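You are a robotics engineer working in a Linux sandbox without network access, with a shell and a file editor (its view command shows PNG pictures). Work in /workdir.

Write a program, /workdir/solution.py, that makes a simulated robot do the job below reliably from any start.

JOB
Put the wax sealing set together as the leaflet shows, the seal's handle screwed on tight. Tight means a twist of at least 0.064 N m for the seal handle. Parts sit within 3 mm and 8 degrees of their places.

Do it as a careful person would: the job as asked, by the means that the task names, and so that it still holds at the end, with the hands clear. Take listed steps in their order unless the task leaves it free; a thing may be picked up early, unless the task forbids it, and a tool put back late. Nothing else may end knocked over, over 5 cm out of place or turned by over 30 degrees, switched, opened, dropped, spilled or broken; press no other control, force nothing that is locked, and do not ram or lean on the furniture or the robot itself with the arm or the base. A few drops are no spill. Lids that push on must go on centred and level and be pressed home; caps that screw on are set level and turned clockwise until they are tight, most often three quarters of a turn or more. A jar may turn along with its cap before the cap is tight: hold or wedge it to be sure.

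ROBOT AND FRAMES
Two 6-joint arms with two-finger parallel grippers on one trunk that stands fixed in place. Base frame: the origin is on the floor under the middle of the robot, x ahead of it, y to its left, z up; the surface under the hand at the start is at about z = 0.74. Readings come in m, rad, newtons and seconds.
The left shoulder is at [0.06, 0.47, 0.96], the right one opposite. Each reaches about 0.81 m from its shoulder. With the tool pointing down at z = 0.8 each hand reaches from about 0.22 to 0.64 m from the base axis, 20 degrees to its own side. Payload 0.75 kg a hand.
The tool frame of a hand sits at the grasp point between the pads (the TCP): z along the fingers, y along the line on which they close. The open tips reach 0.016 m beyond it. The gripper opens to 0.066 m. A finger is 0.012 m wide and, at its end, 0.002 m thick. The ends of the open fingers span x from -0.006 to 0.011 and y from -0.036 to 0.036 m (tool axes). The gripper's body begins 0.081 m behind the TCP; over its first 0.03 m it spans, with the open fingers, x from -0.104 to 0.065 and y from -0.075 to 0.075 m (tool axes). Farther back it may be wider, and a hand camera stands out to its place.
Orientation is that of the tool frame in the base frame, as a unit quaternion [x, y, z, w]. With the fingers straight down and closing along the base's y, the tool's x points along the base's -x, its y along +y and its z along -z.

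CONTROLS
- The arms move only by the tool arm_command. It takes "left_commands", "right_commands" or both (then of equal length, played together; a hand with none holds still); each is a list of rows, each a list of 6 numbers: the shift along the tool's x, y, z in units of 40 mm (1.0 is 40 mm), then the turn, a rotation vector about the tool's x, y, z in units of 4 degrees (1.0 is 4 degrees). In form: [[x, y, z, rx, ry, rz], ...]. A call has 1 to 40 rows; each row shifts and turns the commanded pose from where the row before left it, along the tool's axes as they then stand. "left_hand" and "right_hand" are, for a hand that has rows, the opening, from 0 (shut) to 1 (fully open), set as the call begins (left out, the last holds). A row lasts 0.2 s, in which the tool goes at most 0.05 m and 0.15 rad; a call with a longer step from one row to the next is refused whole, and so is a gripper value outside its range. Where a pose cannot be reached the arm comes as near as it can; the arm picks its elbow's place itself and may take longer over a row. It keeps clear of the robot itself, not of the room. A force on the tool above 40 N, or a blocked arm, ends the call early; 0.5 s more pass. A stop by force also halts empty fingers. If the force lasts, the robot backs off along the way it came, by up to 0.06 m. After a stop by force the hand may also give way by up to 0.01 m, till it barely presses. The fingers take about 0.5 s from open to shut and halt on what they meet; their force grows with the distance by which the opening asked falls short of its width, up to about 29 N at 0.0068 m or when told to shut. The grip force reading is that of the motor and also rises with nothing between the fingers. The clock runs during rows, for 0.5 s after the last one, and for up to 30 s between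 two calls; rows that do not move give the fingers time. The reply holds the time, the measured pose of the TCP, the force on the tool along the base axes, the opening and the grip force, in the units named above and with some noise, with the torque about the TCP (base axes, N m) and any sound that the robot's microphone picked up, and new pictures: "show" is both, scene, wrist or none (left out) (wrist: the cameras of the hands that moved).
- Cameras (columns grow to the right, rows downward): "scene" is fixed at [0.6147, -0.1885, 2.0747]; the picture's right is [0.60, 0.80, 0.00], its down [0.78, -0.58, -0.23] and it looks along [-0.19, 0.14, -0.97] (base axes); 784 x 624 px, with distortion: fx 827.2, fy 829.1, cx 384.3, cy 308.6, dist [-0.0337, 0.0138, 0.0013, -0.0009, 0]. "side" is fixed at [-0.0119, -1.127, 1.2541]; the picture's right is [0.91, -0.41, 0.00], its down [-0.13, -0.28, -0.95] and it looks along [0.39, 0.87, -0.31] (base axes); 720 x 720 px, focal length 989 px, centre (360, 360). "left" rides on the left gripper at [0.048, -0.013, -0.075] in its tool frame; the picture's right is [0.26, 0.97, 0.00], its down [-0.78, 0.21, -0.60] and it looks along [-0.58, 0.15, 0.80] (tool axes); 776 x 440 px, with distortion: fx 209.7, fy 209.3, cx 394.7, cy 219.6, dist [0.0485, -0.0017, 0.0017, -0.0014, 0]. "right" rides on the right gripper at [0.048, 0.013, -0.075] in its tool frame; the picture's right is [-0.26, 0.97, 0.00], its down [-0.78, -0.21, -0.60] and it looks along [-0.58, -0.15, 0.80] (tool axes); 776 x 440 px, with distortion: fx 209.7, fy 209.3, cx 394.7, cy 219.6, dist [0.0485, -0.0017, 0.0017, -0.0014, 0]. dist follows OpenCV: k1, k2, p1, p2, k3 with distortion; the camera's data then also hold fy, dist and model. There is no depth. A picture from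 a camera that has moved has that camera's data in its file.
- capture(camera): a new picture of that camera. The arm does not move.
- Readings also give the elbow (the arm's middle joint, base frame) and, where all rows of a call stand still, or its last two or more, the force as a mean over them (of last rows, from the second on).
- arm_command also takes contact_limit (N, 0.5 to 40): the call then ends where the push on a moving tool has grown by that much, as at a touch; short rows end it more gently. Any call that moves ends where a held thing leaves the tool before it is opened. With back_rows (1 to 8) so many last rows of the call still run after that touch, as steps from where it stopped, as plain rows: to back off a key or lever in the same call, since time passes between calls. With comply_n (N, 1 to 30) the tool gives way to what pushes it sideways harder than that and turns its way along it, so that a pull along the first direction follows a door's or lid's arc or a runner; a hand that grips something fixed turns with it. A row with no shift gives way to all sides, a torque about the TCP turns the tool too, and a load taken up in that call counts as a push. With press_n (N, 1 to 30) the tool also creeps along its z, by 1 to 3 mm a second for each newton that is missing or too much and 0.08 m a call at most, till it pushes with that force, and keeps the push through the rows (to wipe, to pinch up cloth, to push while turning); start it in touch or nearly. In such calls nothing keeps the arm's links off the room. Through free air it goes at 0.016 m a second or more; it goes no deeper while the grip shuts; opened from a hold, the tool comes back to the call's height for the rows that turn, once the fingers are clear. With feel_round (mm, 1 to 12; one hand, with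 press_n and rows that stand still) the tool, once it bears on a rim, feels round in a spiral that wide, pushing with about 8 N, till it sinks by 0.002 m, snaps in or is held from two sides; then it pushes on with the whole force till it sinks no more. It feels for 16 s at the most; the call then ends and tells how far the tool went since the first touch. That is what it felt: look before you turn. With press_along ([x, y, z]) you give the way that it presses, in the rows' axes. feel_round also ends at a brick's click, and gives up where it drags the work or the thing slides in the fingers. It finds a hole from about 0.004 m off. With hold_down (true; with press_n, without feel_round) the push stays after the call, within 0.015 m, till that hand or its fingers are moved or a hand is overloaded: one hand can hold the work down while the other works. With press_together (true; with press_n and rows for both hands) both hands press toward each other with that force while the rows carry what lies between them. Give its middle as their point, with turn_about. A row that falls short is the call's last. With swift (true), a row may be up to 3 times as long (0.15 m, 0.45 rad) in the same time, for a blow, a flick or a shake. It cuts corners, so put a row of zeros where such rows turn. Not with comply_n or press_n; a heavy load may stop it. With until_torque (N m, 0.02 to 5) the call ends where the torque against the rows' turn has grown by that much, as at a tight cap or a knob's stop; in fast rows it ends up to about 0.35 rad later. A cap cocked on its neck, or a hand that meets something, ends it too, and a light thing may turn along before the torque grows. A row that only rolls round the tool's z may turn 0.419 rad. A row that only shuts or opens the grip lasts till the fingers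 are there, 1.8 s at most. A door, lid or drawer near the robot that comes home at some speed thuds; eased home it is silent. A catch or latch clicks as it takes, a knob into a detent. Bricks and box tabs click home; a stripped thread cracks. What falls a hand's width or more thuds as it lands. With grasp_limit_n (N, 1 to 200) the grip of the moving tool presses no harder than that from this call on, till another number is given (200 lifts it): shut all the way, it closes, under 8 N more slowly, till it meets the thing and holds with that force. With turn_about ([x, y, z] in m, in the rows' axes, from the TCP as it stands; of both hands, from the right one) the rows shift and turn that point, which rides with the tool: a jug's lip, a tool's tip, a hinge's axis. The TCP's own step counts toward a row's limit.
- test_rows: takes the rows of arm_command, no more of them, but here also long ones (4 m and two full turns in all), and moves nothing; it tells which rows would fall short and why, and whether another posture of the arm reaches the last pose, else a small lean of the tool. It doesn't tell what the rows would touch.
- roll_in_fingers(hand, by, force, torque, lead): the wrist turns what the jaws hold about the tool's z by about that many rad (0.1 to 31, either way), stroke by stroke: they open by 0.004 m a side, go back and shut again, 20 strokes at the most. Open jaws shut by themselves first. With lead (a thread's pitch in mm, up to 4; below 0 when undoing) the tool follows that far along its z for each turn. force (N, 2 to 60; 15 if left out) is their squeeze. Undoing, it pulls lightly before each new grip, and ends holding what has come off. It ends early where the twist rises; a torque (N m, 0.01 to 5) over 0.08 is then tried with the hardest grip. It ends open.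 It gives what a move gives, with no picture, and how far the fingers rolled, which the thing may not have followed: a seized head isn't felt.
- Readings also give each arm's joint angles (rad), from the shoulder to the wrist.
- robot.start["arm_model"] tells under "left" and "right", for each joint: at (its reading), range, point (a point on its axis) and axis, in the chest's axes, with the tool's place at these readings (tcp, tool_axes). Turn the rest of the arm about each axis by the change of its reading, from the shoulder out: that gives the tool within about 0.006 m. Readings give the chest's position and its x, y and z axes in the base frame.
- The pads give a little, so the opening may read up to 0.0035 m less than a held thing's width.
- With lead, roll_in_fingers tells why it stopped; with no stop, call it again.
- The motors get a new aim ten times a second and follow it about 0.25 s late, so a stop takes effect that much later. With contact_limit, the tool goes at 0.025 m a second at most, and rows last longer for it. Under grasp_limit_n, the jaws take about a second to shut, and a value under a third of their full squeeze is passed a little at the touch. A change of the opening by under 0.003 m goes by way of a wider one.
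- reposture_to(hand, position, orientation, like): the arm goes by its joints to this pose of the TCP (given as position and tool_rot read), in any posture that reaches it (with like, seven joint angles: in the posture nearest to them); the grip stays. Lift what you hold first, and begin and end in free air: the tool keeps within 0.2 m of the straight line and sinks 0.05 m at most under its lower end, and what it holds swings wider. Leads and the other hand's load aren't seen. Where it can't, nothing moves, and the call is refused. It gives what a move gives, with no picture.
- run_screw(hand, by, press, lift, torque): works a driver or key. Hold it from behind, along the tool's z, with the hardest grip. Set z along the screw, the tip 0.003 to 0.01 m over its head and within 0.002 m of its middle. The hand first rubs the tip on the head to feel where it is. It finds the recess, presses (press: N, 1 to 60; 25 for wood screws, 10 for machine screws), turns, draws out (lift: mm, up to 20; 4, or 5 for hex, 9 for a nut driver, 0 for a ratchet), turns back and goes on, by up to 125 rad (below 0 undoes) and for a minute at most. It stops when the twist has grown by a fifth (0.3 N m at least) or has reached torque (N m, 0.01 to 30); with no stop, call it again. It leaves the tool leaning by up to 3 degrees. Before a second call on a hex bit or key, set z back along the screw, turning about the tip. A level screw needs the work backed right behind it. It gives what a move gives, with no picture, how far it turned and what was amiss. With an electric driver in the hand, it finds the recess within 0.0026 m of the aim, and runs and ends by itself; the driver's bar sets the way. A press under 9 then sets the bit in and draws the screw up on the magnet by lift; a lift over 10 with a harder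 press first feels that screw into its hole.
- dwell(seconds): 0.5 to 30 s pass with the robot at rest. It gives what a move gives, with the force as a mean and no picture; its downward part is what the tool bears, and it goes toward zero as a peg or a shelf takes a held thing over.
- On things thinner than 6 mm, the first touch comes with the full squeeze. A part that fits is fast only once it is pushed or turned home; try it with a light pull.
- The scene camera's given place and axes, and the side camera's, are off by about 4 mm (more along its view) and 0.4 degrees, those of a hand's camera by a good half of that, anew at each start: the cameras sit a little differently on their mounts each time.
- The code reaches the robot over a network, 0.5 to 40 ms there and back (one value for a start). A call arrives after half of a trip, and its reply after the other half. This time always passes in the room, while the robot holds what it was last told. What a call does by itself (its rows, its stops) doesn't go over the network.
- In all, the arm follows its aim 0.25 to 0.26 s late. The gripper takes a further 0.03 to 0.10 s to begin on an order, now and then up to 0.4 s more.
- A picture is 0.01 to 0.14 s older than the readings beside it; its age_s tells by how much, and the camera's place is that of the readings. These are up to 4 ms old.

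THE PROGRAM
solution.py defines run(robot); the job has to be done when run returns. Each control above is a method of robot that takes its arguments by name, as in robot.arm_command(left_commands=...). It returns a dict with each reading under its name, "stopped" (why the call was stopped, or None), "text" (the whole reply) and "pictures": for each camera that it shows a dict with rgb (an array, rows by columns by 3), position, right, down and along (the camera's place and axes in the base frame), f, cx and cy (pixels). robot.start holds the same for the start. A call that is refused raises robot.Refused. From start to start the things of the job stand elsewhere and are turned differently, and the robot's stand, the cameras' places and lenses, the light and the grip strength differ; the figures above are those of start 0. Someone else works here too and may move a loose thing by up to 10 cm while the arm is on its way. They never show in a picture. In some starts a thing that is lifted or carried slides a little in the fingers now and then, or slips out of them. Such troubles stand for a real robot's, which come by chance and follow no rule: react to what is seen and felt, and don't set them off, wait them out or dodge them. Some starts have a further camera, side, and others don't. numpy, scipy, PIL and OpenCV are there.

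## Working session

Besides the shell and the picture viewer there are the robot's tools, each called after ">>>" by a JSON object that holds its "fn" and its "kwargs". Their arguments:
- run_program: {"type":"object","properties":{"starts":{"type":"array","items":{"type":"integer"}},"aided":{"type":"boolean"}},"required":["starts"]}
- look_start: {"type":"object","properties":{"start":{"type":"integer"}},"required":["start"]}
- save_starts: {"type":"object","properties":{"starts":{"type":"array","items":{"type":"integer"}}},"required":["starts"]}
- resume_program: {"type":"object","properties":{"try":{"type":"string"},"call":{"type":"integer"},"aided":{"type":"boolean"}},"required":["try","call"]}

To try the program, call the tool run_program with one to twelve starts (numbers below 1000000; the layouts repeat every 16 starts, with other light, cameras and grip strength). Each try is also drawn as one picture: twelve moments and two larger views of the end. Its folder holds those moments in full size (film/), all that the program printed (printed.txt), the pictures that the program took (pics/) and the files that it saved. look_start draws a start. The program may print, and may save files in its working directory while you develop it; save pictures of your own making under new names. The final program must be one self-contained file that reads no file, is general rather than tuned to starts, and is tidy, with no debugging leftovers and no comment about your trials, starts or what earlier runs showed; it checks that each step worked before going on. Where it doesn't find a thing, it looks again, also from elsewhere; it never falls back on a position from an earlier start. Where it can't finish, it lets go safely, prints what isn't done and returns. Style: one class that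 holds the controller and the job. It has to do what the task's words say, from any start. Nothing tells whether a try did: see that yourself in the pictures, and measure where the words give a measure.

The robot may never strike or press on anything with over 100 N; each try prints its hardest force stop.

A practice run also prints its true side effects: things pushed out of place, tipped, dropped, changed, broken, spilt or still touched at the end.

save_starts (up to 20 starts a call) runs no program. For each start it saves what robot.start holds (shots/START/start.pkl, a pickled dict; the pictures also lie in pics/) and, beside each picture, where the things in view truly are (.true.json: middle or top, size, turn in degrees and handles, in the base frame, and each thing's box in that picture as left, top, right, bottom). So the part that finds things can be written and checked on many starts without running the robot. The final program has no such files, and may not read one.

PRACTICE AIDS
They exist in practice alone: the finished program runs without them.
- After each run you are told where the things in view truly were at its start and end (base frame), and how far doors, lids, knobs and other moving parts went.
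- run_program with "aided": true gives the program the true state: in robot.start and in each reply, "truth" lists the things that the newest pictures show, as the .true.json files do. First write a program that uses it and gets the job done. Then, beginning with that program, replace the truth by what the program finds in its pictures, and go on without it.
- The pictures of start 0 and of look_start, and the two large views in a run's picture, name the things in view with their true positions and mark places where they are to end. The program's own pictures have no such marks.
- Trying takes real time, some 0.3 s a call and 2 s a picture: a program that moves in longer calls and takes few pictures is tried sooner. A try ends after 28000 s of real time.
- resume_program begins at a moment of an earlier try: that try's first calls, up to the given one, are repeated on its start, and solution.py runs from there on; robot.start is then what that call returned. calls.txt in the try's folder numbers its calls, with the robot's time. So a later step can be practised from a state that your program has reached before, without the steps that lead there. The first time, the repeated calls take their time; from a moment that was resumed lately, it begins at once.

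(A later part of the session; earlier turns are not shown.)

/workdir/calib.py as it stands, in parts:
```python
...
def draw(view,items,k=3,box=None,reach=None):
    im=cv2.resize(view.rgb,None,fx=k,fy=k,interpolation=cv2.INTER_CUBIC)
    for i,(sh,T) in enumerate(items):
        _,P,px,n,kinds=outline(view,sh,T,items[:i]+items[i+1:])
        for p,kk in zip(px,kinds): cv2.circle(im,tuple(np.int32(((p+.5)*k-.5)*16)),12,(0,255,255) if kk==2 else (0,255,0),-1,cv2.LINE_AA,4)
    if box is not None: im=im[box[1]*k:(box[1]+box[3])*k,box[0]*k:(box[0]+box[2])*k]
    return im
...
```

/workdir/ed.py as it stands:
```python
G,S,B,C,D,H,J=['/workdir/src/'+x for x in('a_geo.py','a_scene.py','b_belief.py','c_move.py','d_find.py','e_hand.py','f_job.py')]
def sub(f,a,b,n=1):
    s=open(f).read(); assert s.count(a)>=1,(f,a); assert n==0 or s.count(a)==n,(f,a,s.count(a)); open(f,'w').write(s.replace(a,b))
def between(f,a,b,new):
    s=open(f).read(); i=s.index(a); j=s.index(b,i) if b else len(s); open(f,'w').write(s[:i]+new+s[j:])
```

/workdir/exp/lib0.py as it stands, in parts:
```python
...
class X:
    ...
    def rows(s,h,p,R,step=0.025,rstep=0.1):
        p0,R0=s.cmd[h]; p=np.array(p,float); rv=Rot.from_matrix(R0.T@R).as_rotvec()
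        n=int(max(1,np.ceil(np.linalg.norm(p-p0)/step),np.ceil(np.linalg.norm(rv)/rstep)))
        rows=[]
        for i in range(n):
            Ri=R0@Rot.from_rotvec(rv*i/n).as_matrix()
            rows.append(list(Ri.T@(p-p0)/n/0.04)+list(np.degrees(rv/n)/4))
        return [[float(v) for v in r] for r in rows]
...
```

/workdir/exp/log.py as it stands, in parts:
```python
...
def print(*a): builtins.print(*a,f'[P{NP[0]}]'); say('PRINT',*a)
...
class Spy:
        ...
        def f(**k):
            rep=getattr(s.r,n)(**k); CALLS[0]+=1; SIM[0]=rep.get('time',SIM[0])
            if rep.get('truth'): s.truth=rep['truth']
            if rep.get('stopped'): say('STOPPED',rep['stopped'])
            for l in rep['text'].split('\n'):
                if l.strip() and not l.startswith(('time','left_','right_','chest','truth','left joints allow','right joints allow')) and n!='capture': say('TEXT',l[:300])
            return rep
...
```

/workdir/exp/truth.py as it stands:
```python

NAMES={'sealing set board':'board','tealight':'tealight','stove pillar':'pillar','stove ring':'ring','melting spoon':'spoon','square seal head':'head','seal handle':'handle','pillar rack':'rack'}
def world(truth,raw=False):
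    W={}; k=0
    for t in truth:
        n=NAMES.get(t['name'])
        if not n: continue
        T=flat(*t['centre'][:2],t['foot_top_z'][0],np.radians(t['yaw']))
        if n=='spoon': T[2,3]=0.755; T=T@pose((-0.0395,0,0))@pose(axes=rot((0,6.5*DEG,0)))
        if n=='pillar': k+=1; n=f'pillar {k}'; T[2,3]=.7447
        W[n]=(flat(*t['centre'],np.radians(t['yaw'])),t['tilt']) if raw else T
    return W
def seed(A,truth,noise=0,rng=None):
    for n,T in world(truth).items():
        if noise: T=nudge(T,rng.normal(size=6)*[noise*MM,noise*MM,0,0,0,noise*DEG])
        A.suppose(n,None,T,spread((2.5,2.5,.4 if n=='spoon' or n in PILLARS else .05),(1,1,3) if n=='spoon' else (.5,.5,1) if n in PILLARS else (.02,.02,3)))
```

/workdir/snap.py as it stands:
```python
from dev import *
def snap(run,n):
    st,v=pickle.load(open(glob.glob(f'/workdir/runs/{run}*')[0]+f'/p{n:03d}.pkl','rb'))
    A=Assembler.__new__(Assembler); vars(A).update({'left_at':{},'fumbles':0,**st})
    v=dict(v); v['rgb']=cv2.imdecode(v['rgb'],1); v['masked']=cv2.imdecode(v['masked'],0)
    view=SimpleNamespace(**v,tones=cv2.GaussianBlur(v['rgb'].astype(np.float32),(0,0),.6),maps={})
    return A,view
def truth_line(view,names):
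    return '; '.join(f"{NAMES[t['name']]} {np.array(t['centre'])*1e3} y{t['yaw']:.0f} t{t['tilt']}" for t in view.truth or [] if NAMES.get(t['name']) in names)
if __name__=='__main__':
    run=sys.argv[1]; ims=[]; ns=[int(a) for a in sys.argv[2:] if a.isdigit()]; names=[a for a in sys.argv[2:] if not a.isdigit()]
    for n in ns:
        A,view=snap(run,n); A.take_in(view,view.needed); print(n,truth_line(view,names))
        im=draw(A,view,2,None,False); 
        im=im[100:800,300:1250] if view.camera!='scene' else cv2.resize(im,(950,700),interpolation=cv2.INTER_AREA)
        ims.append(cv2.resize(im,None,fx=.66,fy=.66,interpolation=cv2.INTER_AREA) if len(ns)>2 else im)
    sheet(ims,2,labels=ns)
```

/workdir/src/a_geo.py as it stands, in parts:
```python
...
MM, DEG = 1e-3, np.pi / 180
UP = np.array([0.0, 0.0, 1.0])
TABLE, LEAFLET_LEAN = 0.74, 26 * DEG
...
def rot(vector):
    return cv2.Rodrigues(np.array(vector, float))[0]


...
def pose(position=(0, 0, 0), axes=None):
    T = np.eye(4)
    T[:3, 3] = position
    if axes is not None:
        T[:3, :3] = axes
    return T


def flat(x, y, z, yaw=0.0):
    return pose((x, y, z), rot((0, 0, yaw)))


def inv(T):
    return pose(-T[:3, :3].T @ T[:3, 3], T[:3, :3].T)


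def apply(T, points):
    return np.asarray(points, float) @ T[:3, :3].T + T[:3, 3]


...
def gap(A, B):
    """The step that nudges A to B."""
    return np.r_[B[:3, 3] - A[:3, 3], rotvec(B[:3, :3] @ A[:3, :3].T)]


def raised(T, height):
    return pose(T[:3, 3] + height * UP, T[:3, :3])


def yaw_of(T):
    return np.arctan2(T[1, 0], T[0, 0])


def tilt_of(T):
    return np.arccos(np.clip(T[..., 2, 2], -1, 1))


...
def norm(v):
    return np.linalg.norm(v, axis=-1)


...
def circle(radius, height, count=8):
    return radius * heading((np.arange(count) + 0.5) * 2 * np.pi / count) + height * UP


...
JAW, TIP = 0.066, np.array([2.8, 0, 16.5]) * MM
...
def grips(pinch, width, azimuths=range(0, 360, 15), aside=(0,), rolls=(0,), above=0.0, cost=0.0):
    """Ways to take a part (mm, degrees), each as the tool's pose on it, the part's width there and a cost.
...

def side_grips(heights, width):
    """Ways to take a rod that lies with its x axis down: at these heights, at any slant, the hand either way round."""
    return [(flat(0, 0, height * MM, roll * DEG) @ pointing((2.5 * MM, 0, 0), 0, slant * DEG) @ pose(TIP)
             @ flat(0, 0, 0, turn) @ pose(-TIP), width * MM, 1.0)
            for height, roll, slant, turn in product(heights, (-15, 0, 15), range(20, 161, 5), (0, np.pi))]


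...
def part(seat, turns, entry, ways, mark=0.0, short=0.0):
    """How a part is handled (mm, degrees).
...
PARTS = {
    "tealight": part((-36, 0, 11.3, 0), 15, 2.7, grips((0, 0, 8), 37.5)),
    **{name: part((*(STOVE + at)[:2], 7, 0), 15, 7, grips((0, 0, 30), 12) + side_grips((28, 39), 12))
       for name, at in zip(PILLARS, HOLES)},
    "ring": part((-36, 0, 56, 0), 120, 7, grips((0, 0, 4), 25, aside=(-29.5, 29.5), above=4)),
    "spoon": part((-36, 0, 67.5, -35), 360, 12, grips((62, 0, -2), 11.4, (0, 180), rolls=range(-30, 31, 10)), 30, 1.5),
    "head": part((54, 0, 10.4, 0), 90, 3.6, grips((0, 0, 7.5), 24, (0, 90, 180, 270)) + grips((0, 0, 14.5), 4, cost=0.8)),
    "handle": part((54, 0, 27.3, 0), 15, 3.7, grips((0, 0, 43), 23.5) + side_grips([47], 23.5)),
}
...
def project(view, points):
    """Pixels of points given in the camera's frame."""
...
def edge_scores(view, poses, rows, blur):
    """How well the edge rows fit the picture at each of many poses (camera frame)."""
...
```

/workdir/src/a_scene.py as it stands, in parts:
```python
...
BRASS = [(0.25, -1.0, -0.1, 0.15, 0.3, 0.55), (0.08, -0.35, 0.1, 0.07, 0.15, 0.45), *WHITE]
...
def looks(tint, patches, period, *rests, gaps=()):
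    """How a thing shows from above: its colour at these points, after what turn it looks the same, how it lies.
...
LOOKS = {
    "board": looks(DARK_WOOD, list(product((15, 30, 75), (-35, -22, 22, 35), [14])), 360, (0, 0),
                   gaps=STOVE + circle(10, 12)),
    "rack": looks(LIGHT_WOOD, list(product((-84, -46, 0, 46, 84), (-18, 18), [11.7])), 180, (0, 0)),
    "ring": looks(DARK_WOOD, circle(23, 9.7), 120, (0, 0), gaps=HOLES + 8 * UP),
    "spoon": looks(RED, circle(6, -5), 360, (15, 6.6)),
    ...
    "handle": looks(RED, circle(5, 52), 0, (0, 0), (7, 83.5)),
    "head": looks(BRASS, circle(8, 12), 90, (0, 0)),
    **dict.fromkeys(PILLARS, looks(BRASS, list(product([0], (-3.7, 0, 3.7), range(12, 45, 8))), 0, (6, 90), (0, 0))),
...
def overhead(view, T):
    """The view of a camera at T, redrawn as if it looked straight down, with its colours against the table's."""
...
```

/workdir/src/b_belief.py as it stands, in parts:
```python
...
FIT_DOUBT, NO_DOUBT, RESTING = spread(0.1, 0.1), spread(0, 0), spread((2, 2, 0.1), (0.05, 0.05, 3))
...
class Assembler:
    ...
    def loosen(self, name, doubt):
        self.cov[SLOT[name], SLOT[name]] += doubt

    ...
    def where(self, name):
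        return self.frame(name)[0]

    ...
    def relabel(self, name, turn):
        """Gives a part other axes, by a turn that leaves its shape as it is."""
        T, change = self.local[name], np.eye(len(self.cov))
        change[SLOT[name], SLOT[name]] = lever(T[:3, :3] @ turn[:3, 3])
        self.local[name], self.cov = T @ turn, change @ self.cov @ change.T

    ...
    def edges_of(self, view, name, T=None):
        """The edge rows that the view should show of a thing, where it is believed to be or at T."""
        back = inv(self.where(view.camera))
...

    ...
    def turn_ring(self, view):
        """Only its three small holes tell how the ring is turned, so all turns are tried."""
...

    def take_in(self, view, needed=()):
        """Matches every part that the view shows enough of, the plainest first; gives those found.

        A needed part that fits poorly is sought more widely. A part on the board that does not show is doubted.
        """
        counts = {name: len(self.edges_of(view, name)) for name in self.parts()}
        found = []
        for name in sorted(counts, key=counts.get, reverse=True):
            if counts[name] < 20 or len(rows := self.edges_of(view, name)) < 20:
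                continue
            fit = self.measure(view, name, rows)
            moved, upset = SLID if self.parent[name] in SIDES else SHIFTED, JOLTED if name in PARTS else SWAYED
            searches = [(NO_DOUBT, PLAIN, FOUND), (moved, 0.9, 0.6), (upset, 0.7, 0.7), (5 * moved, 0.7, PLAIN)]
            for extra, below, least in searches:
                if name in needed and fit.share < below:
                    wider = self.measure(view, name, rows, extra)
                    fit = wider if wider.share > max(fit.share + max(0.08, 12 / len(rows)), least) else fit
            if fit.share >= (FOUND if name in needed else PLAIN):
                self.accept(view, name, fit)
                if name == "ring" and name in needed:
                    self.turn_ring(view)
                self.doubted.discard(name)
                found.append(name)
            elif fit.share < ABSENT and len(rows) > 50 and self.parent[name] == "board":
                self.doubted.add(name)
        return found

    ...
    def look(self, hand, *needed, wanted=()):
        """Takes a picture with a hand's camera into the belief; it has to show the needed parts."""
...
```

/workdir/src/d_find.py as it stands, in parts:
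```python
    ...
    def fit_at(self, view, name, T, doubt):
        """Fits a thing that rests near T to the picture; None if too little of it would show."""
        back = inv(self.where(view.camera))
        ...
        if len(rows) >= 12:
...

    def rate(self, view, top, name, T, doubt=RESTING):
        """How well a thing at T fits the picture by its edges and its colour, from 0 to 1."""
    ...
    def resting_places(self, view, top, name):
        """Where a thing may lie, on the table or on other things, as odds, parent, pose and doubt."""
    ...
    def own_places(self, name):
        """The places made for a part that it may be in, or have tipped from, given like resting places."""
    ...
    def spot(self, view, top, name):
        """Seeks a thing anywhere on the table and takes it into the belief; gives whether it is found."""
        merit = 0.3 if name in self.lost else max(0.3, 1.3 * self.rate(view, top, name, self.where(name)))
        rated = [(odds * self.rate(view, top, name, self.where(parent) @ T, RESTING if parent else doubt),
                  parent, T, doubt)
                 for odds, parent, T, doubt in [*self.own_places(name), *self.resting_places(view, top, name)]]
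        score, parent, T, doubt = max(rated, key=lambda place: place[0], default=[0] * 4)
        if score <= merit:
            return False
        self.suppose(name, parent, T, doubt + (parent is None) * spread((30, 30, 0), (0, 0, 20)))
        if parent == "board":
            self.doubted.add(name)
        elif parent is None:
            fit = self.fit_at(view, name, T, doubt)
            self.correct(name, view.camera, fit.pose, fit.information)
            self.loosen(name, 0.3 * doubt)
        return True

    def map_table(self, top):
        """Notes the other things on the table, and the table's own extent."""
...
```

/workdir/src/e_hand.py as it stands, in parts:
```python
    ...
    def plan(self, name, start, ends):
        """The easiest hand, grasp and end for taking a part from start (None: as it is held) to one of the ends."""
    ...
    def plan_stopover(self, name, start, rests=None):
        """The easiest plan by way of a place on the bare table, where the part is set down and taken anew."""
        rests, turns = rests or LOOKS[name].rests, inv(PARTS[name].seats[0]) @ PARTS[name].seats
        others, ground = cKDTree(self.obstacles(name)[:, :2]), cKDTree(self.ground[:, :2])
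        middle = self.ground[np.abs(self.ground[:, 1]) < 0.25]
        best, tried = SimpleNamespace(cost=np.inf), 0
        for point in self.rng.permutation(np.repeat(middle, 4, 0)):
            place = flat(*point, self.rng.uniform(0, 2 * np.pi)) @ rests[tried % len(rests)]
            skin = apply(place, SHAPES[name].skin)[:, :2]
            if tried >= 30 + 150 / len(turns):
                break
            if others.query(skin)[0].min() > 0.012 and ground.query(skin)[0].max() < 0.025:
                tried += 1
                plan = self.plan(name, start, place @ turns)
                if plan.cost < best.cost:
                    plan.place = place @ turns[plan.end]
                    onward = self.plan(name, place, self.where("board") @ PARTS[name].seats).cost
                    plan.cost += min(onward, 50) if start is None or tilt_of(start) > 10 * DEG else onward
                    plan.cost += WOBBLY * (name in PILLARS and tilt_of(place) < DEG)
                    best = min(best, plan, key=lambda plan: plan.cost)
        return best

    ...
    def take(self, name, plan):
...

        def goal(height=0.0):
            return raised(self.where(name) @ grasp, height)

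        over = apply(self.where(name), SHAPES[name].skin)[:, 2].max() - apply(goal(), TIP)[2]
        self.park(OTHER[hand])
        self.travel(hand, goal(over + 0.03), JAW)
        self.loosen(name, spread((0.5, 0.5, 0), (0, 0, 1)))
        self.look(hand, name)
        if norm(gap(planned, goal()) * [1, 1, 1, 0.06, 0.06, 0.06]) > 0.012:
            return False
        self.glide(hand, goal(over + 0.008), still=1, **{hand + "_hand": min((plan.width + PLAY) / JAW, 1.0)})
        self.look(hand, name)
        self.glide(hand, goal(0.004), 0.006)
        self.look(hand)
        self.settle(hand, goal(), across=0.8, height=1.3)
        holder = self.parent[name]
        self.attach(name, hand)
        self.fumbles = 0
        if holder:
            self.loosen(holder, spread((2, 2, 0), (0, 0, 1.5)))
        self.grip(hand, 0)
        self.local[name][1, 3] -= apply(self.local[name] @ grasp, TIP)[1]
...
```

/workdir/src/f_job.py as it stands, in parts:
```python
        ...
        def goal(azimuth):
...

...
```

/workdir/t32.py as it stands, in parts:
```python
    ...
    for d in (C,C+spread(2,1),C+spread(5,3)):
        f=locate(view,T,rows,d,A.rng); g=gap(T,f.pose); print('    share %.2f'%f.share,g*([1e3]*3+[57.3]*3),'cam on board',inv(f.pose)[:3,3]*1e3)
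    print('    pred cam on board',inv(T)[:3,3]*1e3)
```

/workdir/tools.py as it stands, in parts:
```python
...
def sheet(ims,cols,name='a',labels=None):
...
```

View /workdir/v/a.png

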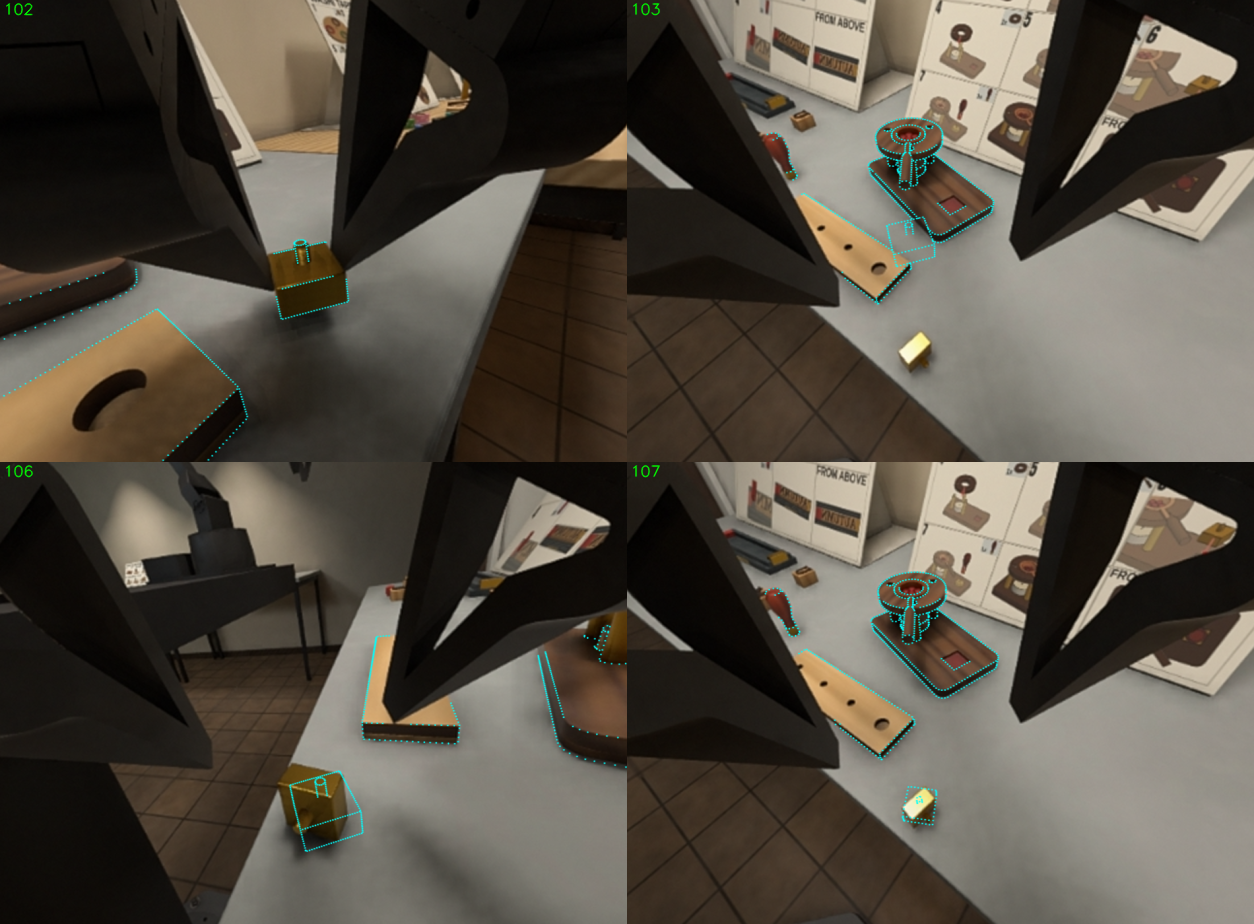

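```bash
cd /workdir && export OMP_NUM_THREADS=1 OPENBLAS_NUM_THREADS=1; cat > /tmp/e.py <<'E'
import sys; sys.path.insert(0,'/workdir')
from ed import *
sub(S,'''"head": looks(BRASS, circle(8, 12), 90, (0, 0)),''','''"head": looks(BRASS, circle(8, 7), 90, (0, 0), (11.9, 90), (16.9, 139)),''')
E
python /tmp/e.py; cat dev.py | head -30; cat > t48.py <<'E'
from snap import *
import time
run=sys.argv[1]; name=sys.argv[2]
for n in map(int,sys.argv[3:]):
    A,v=snap(run,n); A.lost.add(name); A.take_in(v); top=overhead(v,A.where(v.camera)); t=time.time()
    rated=[(odds*A.rate(v,top,name,A.where(p)@T,RESTING if p else d),odds,p,T) for odds,p,T,d in [*A.own_places(name),*A.resting_places(v,top,name)]]
    print(n,v.camera,truth_line(v,[name]),'%.1fs'%(time.time()-t),name in A.left_at)
    for s,o,p,T in sorted(rated,key=lambda r:-r[0])[:3]:
        if s: print('    %.2f %.2f'%(s,o),p,(apply(T,(0,0,.01))*1e3).round(),'yaw',np.degrees(np.arctan2(T[1,2],T[0,2])).round(),'tilt',np.degrees(tilt_of(T)).round())
E
python t48.py 033_start156 head 103 104 105 106 107 108 109 112 115 116 117 118 119
```

```text
import glob,pickle,json,time,sys
exec(''.join(open(f).read() for f in sorted(glob.glob('/workdir/src/*.py'))))
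from tools import *
np.set_printoptions(precision=2,suppress=True,linewidth=170)
exec(open('/workdir/exp/truth.py').read())
def draw(A,view,k=2,box=None,mask=True):
    im=cv2.resize(view.rgb,None,fx=k,fy=k,interpolation=cv2.INTER_CUBIC); back=inv(A.where(view.camera))
    if mask:
        m=cv2.resize(view.masked,None,fx=k,fy=k,interpolation=cv2.INTER_NEAREST); im[(cv2.dilate(m,np.ones((3,3)))-m)>0]=(80,80,255)
    for n in A.parts():
        rows=A.edges_of(view,n)
        for p in project(view,apply(back@A.where(n),rows[:,0])): cv2.circle(im,tuple(np.int32(((p+.5)*k-.5)*16)),10,(0,255,255),-1,cv2.LINE_AA,4)
    if box is not None: im=im[int(box[1]*k):int((box[1]+box[3])*k),int(box[0]*k):int((box[0]+box[2])*k)]
    return im if view.camera=='scene' else im[::-1,::-1]
103 right camera head [375. -67. 752.] y78 t90 2.5s True
    0.97 1.60 None [378. -59. 752.] yaw 72.0 tilt 90.0
104 left camera head [375. -67. 752.] y78 t90 1.9s True
    0.84 1.60 None [378. -67. 752.] yaw 72.0 tilt 90.0
105 scene head [375. -67. 752.] y78 t90 1.5s True
    0.94 1.60 None [376. -69. 752.] yaw -108.0 tilt 90.0
    0.33 1.60 None [381. -64. 750.] yaw 0.0 tilt 0.0
    0.25 0.96 None [443.   2. 763.] yaw 0.0 tilt 168.0
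106 right camera head [375. -67. 752.] y78 t90 3.5s True
    0.88 1.60 None [376. -58. 752.] yaw 90.0 tilt 90.0
107 right camera head [375. -67. 752.] y78 t90 3.4s True
    0.67 1.60 None [377. -60. 752.] yaw 90.0 tilt 90.0
108 left camera head [375. -67. 752.] y78 t90 2.8s True
    0.68 1.60 None [378. -67. 752.] yaw 72.0 tilt 90.0
109 scene head [375. -67. 752.] y78 t90 2.4s True
    0.74 1.60 None [376. -69. 752.] yaw -108.0 tilt 90.0
    0.27 0.53 None [550.  71. 818.] yaw -18.0 tilt 90.0
    0.25 0.96 None [443.   2. 763.] yaw 0.0 tilt 168.0
112 left camera head [375. -67. 752.] y78 t90 7.4s False
115 left camera head [375. -67. 752.] y78 t90 4.8s False
116 left camera head [375. -67. 752.] y78 t90 5.7s False
    0.06 1.00 None [489. 246. 749.] yaw -158.0 tilt 139.0
117 right camera head [375. -67. 752.] y78 t90 4.9s False
    0.57 1.00 None [376. -70. 752.] yaw -108.0 tilt 90.0
    0.38 1.00 None [377. -69. 749.] yaw -101.0 tilt 139.0
118 right camera head [375. -67. 752.] y78 t90 4.0s False
    0.48 1.00 None [379. -62. 752.] yaw 72.0 tilt 90.0
    0.43 1.00 None [377. -63. 749.] yaw 72.0 tilt 139.0
    0.32 1.00 None [378. -61. 750.] yaw 0.0 tilt 0.0
119 right camera head [375. -67. 752.] y78 t90 5.6s False
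```

```bash
cd /workdir && export OMP_NUM_THREADS=1 OPENBLAS_NUM_THREADS=1; cat > t49.py <<'E'
from snap import *
run=sys.argv[1]; name='head'; FLIP=pose(12*MM*UP,rot((np.pi,0,0))); ims=[]
for n in map(int,sys.argv[2:]):
    A,v=snap(run,n); A.lost.add(name); A.take_in(v); top=overhead(v,A.where(v.camera))
    if not A.spot(v,top,name): print(n,'none'); continue
    for k in range(2):
        T=A.where(name)@(FLIP if k else pose()); rows=A.edges_of(v,name,T); f=A.fit_at(v,name,T,RESTING); st=rows[rows[:,0,2]>12.5*MM]
        sc=edge_scores(v,f.pose[None],st,1)[0] if len(st) else 0
        print(n,'dir %.0f'%np.degrees(np.arctan2(T[1,2],T[0,2])),'rows',len(rows),'share %.2f'%f.share,'matched %.0f'%(f.share*len(rows)),'stud',len(st),'score %.2f'%sc)
    c=project(v,inv(A.where(v.camera))@A.where(name)@[0,0,.006,1.])[:2] if 0 else project(v,apply(inv(A.where(v.camera))@A.where(name),(0,0,.006)))
    ims.append(np.ascontiguousarray(draw(A,v,4,(max(0,c[0]-40),max(0,c[1]-40),80,80),False)))
sheet(ims,4)
E
python t49.py 033_start156 103 104 105 106 107 108 117 118
```

```text
103 dir 77 rows 54 share 0.89 matched 48 stud 6 score 0.06
103 dir -103 rows 56 share 0.91 matched 51 stud 8 score 0.36
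104 dir 77 rows 65 share 0.78 matched 51 stud 8 score 0.24
104 dir -103 rows 61 share 0.92 matched 56 stud 5 score 0.33
105 dir -105 rows 38 share 0.92 matched 35 stud 7 score 0.31
105 dir 75 rows 36 share 0.89 matched 32 stud 6 score -0.00
106 dir 78 rows 180 share 0.84 matched 151 stud 0 score 0.00
106 dir -102 rows 205 share 0.80 matched 165 stud 27 score 0.34
107 dir 80 rows 56 share 0.88 matched 49 stud 6 score 0.02
107 dir -100 rows 57 share 0.91 matched 52 stud 8 score 0.33
108 dir 77 rows 65 share 0.86 matched 56 stud 8 score 0.24
108 dir -103 rows 61 share 0.89 matched 54 stud 5 score 0.33
117 dir -104 rows 57 share 0.93 matched 53 stud 8 score 0.26
117 dir 76 rows 52 share 0.81 matched 42 stud 4 score 0.03
118 dir 76 rows 33 share 0.85 matched 28 stud 0 score 0.00
118 dir -104 rows 41 share 0.93 matched 38 stud 7 score 0.36
```

View /workdir/v/a.png

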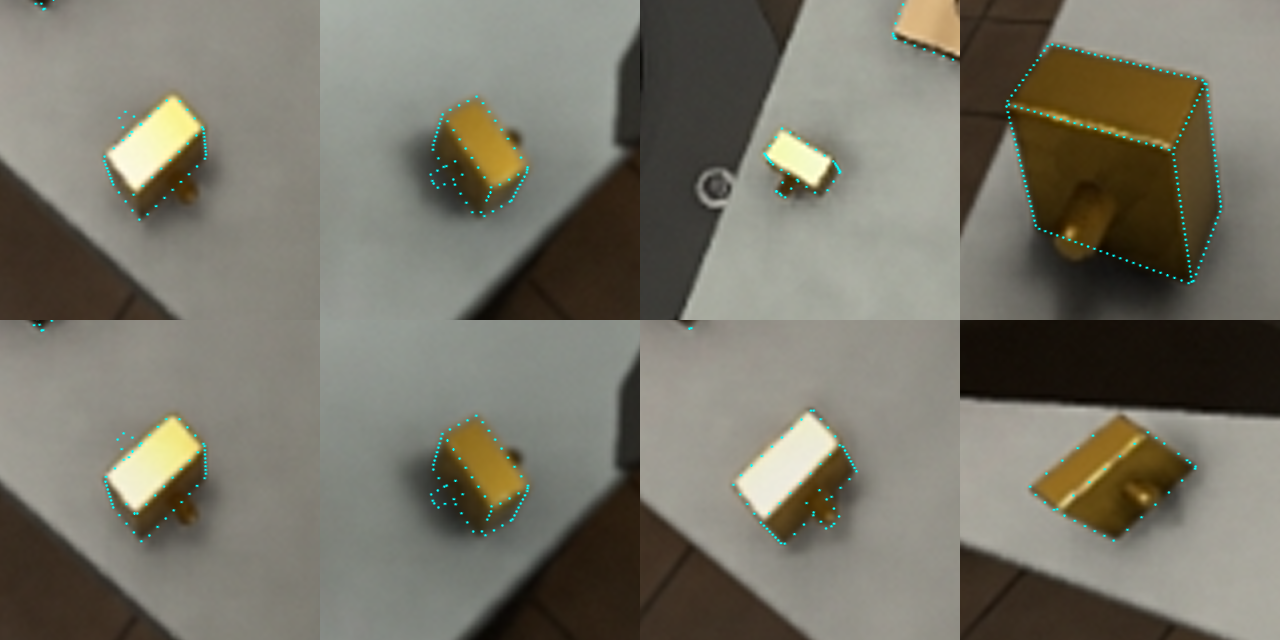

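```bash
cd /workdir && export OMP_NUM_THREADS=1 OPENBLAS_NUM_THREADS=1; cat > /tmp/e.py <<'E'
import sys; sys.path.insert(0,'/workdir')
from ed import *
sub(G,'''def side_grips(heights, width):
    """Ways to take a rod that lies with its x axis down: at these heights, at any slant, the hand either way round."""
''','''def side_grips(heights, width, rolls=(-15, 0, 15)):
    """Ways to take a part that lies with its x axis down: at these heights, at any slant, the hand either way round."""
''')
sub(G,"product(heights, (-15, 0, 15), range(20, 161, 5), (0, np.pi))","product(heights, rolls, range(20, 161, 5), (0, np.pi))")
sub(G,'''    "head": part((54, 0, 10.4, 0), 90, 3.6, grips((0, 0, 7.5), 24, (0, 90, 180, 270)) + grips((0, 0, 14.5), 4, cost=0.8)),
''','''    "head": part((54, 0, 10.4, 0), 90, 3.6, grips((0, 0, 7.5), 24, (0, 90, 180, 270)) + side_grips([7.5], 24, [0])
                 + grips((0, 0, 14.5), 4, cost=0.8)),
''')
sub(B,'''    def take_in(self, view, needed=()):
''','''    def turn_head(self, view):
        """Only its stud tells which way the head faces if it lies on its side, so both ways are tried."""
        T, flip = self.where("head"), pose(12 * MM * UP, rot((np.pi, 0, 0)))

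        def score(U):
            rows = self.edges_of(view, "head", U)
            stud = rows[rows[:, 0, 2] > 12.5 * MM]
            return edge_scores(view, (inv(self.where(view.camera)) @ U)[None], stud, 1)[0] if len(stud) > 3 else 0.15

        if self.parent["head"] is None and abs(T[2, 2]) < 0.3 and score(T @ flip) > score(T) + 0.05:
            self.relabel("head", flip)

    def take_in(self, view, needed=()):
''')
sub(B,'''                if name == "ring" and name in needed:
                    self.turn_ring(view)
''','''                if name == "ring" and name in needed:
                    self.turn_ring(view)
                if name == "head" and name in needed:
                    self.turn_head(view)
''')
sub(D,'''            self.loosen(name, 0.3 * doubt)
''','''            self.loosen(name, 0.3 * doubt)
        if name == "head":
            self.turn_head(view)
''')
sub(H,'''        rests, turns = rests or LOOKS[name].rests, inv(''','''        rests, turns = rests or LOOKS[name].rests[:2], inv(''')
sub(H,"if tried >= 30 + 150 / len(turns):","if tried >= 30 * len(rests) + 150 / len(turns):")
sub(H,'''            return raised(self.where(name) @ grasp, height)

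''','''            return raised(self.where(name) @ grasp, height)

        def plan_fits():
            self.look(hand, name)
            return norm(gap(planned, goal()) * [1, 1, 1, 0.06, 0.06, 0.06]) < 0.012

''')
sub(H,'''        self.look(hand, name)
        if norm(gap(planned, goal()) * [1, 1, 1, 0.06, 0.06, 0.06]) > 0.012:
            return False
''','''        if not plan_fits():
            return False
''')
sub(H,'''/ JAW, 1.0)})
        self.look(hand, name)
''','''/ JAW, 1.0)})
        if not plan_fits():
            return False
''')
E
python /tmp/e.py; cat exp/drop.py exp/tip.py; cat > t50.py <<'E'
from snap import *
import time
A,v=snap('033_start156',103); A.take_in(v); top=overhead(v,A.where(v.camera)); print(A.spot(v,top,'head')); A.lost=set()
def sh(p,start,end):
    if p.cost==np.inf: return 'inf'
    f=lambda T:'%.0f/%.0f'%(180-np.degrees(tilt_of(T)),np.degrees(yaw_of(T)))
    return f'{p.cost:.1f} {p.hand} w{p.width*1e3:.0f} {f(start@p.grasp)} -> {f(end(p)@p.grasp)} tilt {np.degrees(tilt_of(end(p))):.0f}'
for r in (1,2):
  for yaw in range(0,360,45):
    T=flat(.376,-.068,TABLE,yaw*DEG)@LOOKS['head'].rests[r]; A.local['head']=T; t=time.time(); E=A.where('board')@PARTS['head'].seats
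    print(r,yaw,'direct',sh(A.plan('head',T,E),T,lambda p:E[p.end]),'| stop',sh(A.plan_stopover('head',T),T,lambda p:p.place),'%.0fs'%(time.time()-t),flush=True)
E
python t50.py
```

```text
# ---- practice: let each rod fall once, soon after it is lifted, and stop when it is in its place
_travel=Assembler.travel; _undone=Assembler.undone; DROPPED=set(); RNG=np.random.default_rng(int(time.time()*1e3)%100000)
ONLY=('pillar','handle'); CAP=1500
def travel(s,hand,goal,width=None):
    n=s.held(hand)
    if n and n.startswith(ONLY) and n not in DROPPED:
        DROPPED.add(n); T=s.where(hand); far=RNG.choice([0,.03,.08])
        if far: _travel(s,hand,nudge(T,np.r_[unit(gap(T,goal)[:3]*[1,1,0])*far+.01*UP,0,0,0]))
        w=s.width(hand); s.grip(hand,w+.002); s.glide(hand,nudge(s.where(hand),np.r_[RNG.normal(size=2)*.008,.035,0,0,0]),.04); s.grip(hand,0)
        raise RuntimeError('DROP '+n)
    return _travel(s,hand,goal,width)
def undone(s):
    u=[n for n in _undone(s) if n.startswith(ONLY+('head',))]
    s.tight=not u; return u
Assembler.travel=travel; Assembler.undone=undone

_rel=Assembler.release
PARTS['spoon'].short=0.009
def _release(self,name,parent):
    if name=='spoon' and parent: PARTS['spoon'].short=0.0015
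    return _rel(self,name,parent)
Assembler.release=_release
_sink=Assembler.sink
def _sink2(self,hand,goal,point,entry,across):
    return _sink(self,hand,goal,point,entry,across)
_put=Assembler.put
def _put2(self,name,parent,seat):
    if name=='spoon' and parent and PARTS['spoon'].short>0.005:
        hand=self.parent[name]; self.park(OTHER[hand])
        goal=lambda h: raised(self.where(parent)@seat,h)@inv(self.local[name])
        self.travel(hand,goal(.03)); self.look(hand,name,parent); self.glide(hand,goal(.015),.005); self.look(hand,name,parent)
        self.settle(hand,goal(.008),self.local[name][:3,3],.8,1); self.release(name,parent)
        self.local[name]=seat.copy(); self.grip(hand,self.width(hand)+RELEASE); self.lift_clear(hand,name); self.look(hand,name); return
    return _put(self,name,parent,seat)
Assembler.put=_put2
True
1 0 direct 3.7 right w4 33/-172 -> 60/-93 tilt 0 | stop 3.4 right w24 20/180 -> 20/141 tilt 90 3s
1 45 direct inf | stop 3.6 right w24 0/-135 -> 0/-142 tilt 90 2s
1 90 direct 5.9 right w4 29/-97 -> 65/-123 tilt 0 | stop 3.3 right w24 20/-90 -> 20/-120 tilt 90 7s
1 135 direct 2.7 right w24 40/-45 -> 50/-108 tilt 0 | stop 3.1 right w24 20/-45 -> 20/-164 tilt 90 6s
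1 180 direct 2.9 right w24 40/-0 -> 50/-108 tilt 0 | stop 3.3 right w24 20/-0 -> 20/156 tilt 90 6s
1 225 direct 4.3 right w4 38/55 -> 55/-93 tilt 0 | stop 3.9 right w24 5/-135 -> 5/-41 tilt 90 3s
1 270 direct 3.1 right w24 40/90 -> 50/-108 tilt 0 | stop 3.3 right w24 20/90 -> 20/-109 tilt 90 4s
1 315 direct 2.8 right w24 40/135 -> 50/-108 tilt 0 | stop 3.2 right w24 20/135 -> 20/157 tilt 90 4s
2 0 direct inf | stop 4.7 right w24 19/180 -> 30/136 tilt 90 2s
2 45 direct inf | stop 4.9 right w24 9/-135 -> 40/138 tilt 90 1s
2 90 direct inf | stop 4.8 right w24 19/-90 -> 30/164 tilt 90 3s
2 135 direct inf | stop 4.6 right w24 29/-45 -> 20/-83 tilt 90 2s
2 180 direct inf | stop 4.6 right w24 19/-180 -> 30/110 tilt 90 4s
2 225 direct inf | stop 4.6 right w24 19/-135 -> 30/-63 tilt 90 2s
2 270 direct inf | stop 4.6 right w24 19/-90 -> 30/-51 tilt 90 3s
2 315 direct inf | stop 4.6 right w24 29/135 -> 20/142 tilt 90 2s
```

```bash
cd /workdir && ls && wc -l src/*.py && cat mk.sh && ls exp && cat exp/drop.py
```

```text
__pycache__
bias.py
brief.py
calib.py
dev.py
ed.py
exp
fr.py
kin.py
mk.sh
old
pics
runs
shares.py
shots
snap.py
solution.py
src
start0
t1.py
t10.py
t11.py
t12.py
t13.py
t14.py
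t15.py
t16.py
t17.py
t18.py
t19.py
t2.py
t20.py
t21.py
t22.py
t23.py
t24.py
t25.py
t26.py
t27.py
t28.py
t29.py
t3.py
t30.py
t31.py
t32.py
t33.py
t34.py
t35.py
t36.py
t37.py
t38.py
t39.py
t4.py
t40.py
t41.py
t42.py
t43.py
t44.py
t45.py
t46.py
t47.py
t48.py
t49.py
t5.py
t50.py
t6.py
t7.py
t8.py
t9.py
tools.py
v
  548 src/a_geo.py
  121 src/a_scene.py
  247 src/b_belief.py
  182 src/c_move.py
  168 src/d_find.py
  206 src/e_hand.py
  200 src/f_job.py
 1672 total
#!/bin/sh
cd /workdir; cat src/*.py exp/truth.py exp/log.py "$@" > solution.py; python -m py_compile solution.py
drop.py
drop2.py
e1.py
e10.py
e11.py
e2.py
e3.py
e4.py
e5.py
e6.py
e7.py
e8.py
e9.py
e_jit.py
lib0.py
lib1.py
log.py
tip.py
truth.py


# ---- practice: let each rod fall once, soon after it is lifted, and stop when it is in its place
_travel=Assembler.travel; _undone=Assembler.undone; DROPPED=set(); RNG=np.random.default_rng(int(time.time()*1e3)%100000)
ONLY=('pillar','handle'); CAP=1500
def travel(s,hand,goal,width=None):
    n=s.held(hand)
    if n and n.startswith(ONLY) and n not in DROPPED:
        DROPPED.add(n); T=s.where(hand); far=RNG.choice([0,.03,.08])
        if far: _travel(s,hand,nudge(T,np.r_[unit(gap(T,goal)[:3]*[1,1,0])*far+.01*UP,0,0,0]))
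        w=s.width(hand); s.grip(hand,w+.002); s.glide(hand,nudge(s.where(hand),np.r_[RNG.normal(size=2)*.008,.035,0,0,0]),.04); s.grip(hand,0)
        raise RuntimeError('DROP '+n)
    return _travel(s,hand,goal,width)
def undone(s):
    u=[n for n in _undone(s) if n.startswith(ONLY+('head',))]
    s.tight=not u; return u
Assembler.travel=travel; Assembler.undone=undone
```

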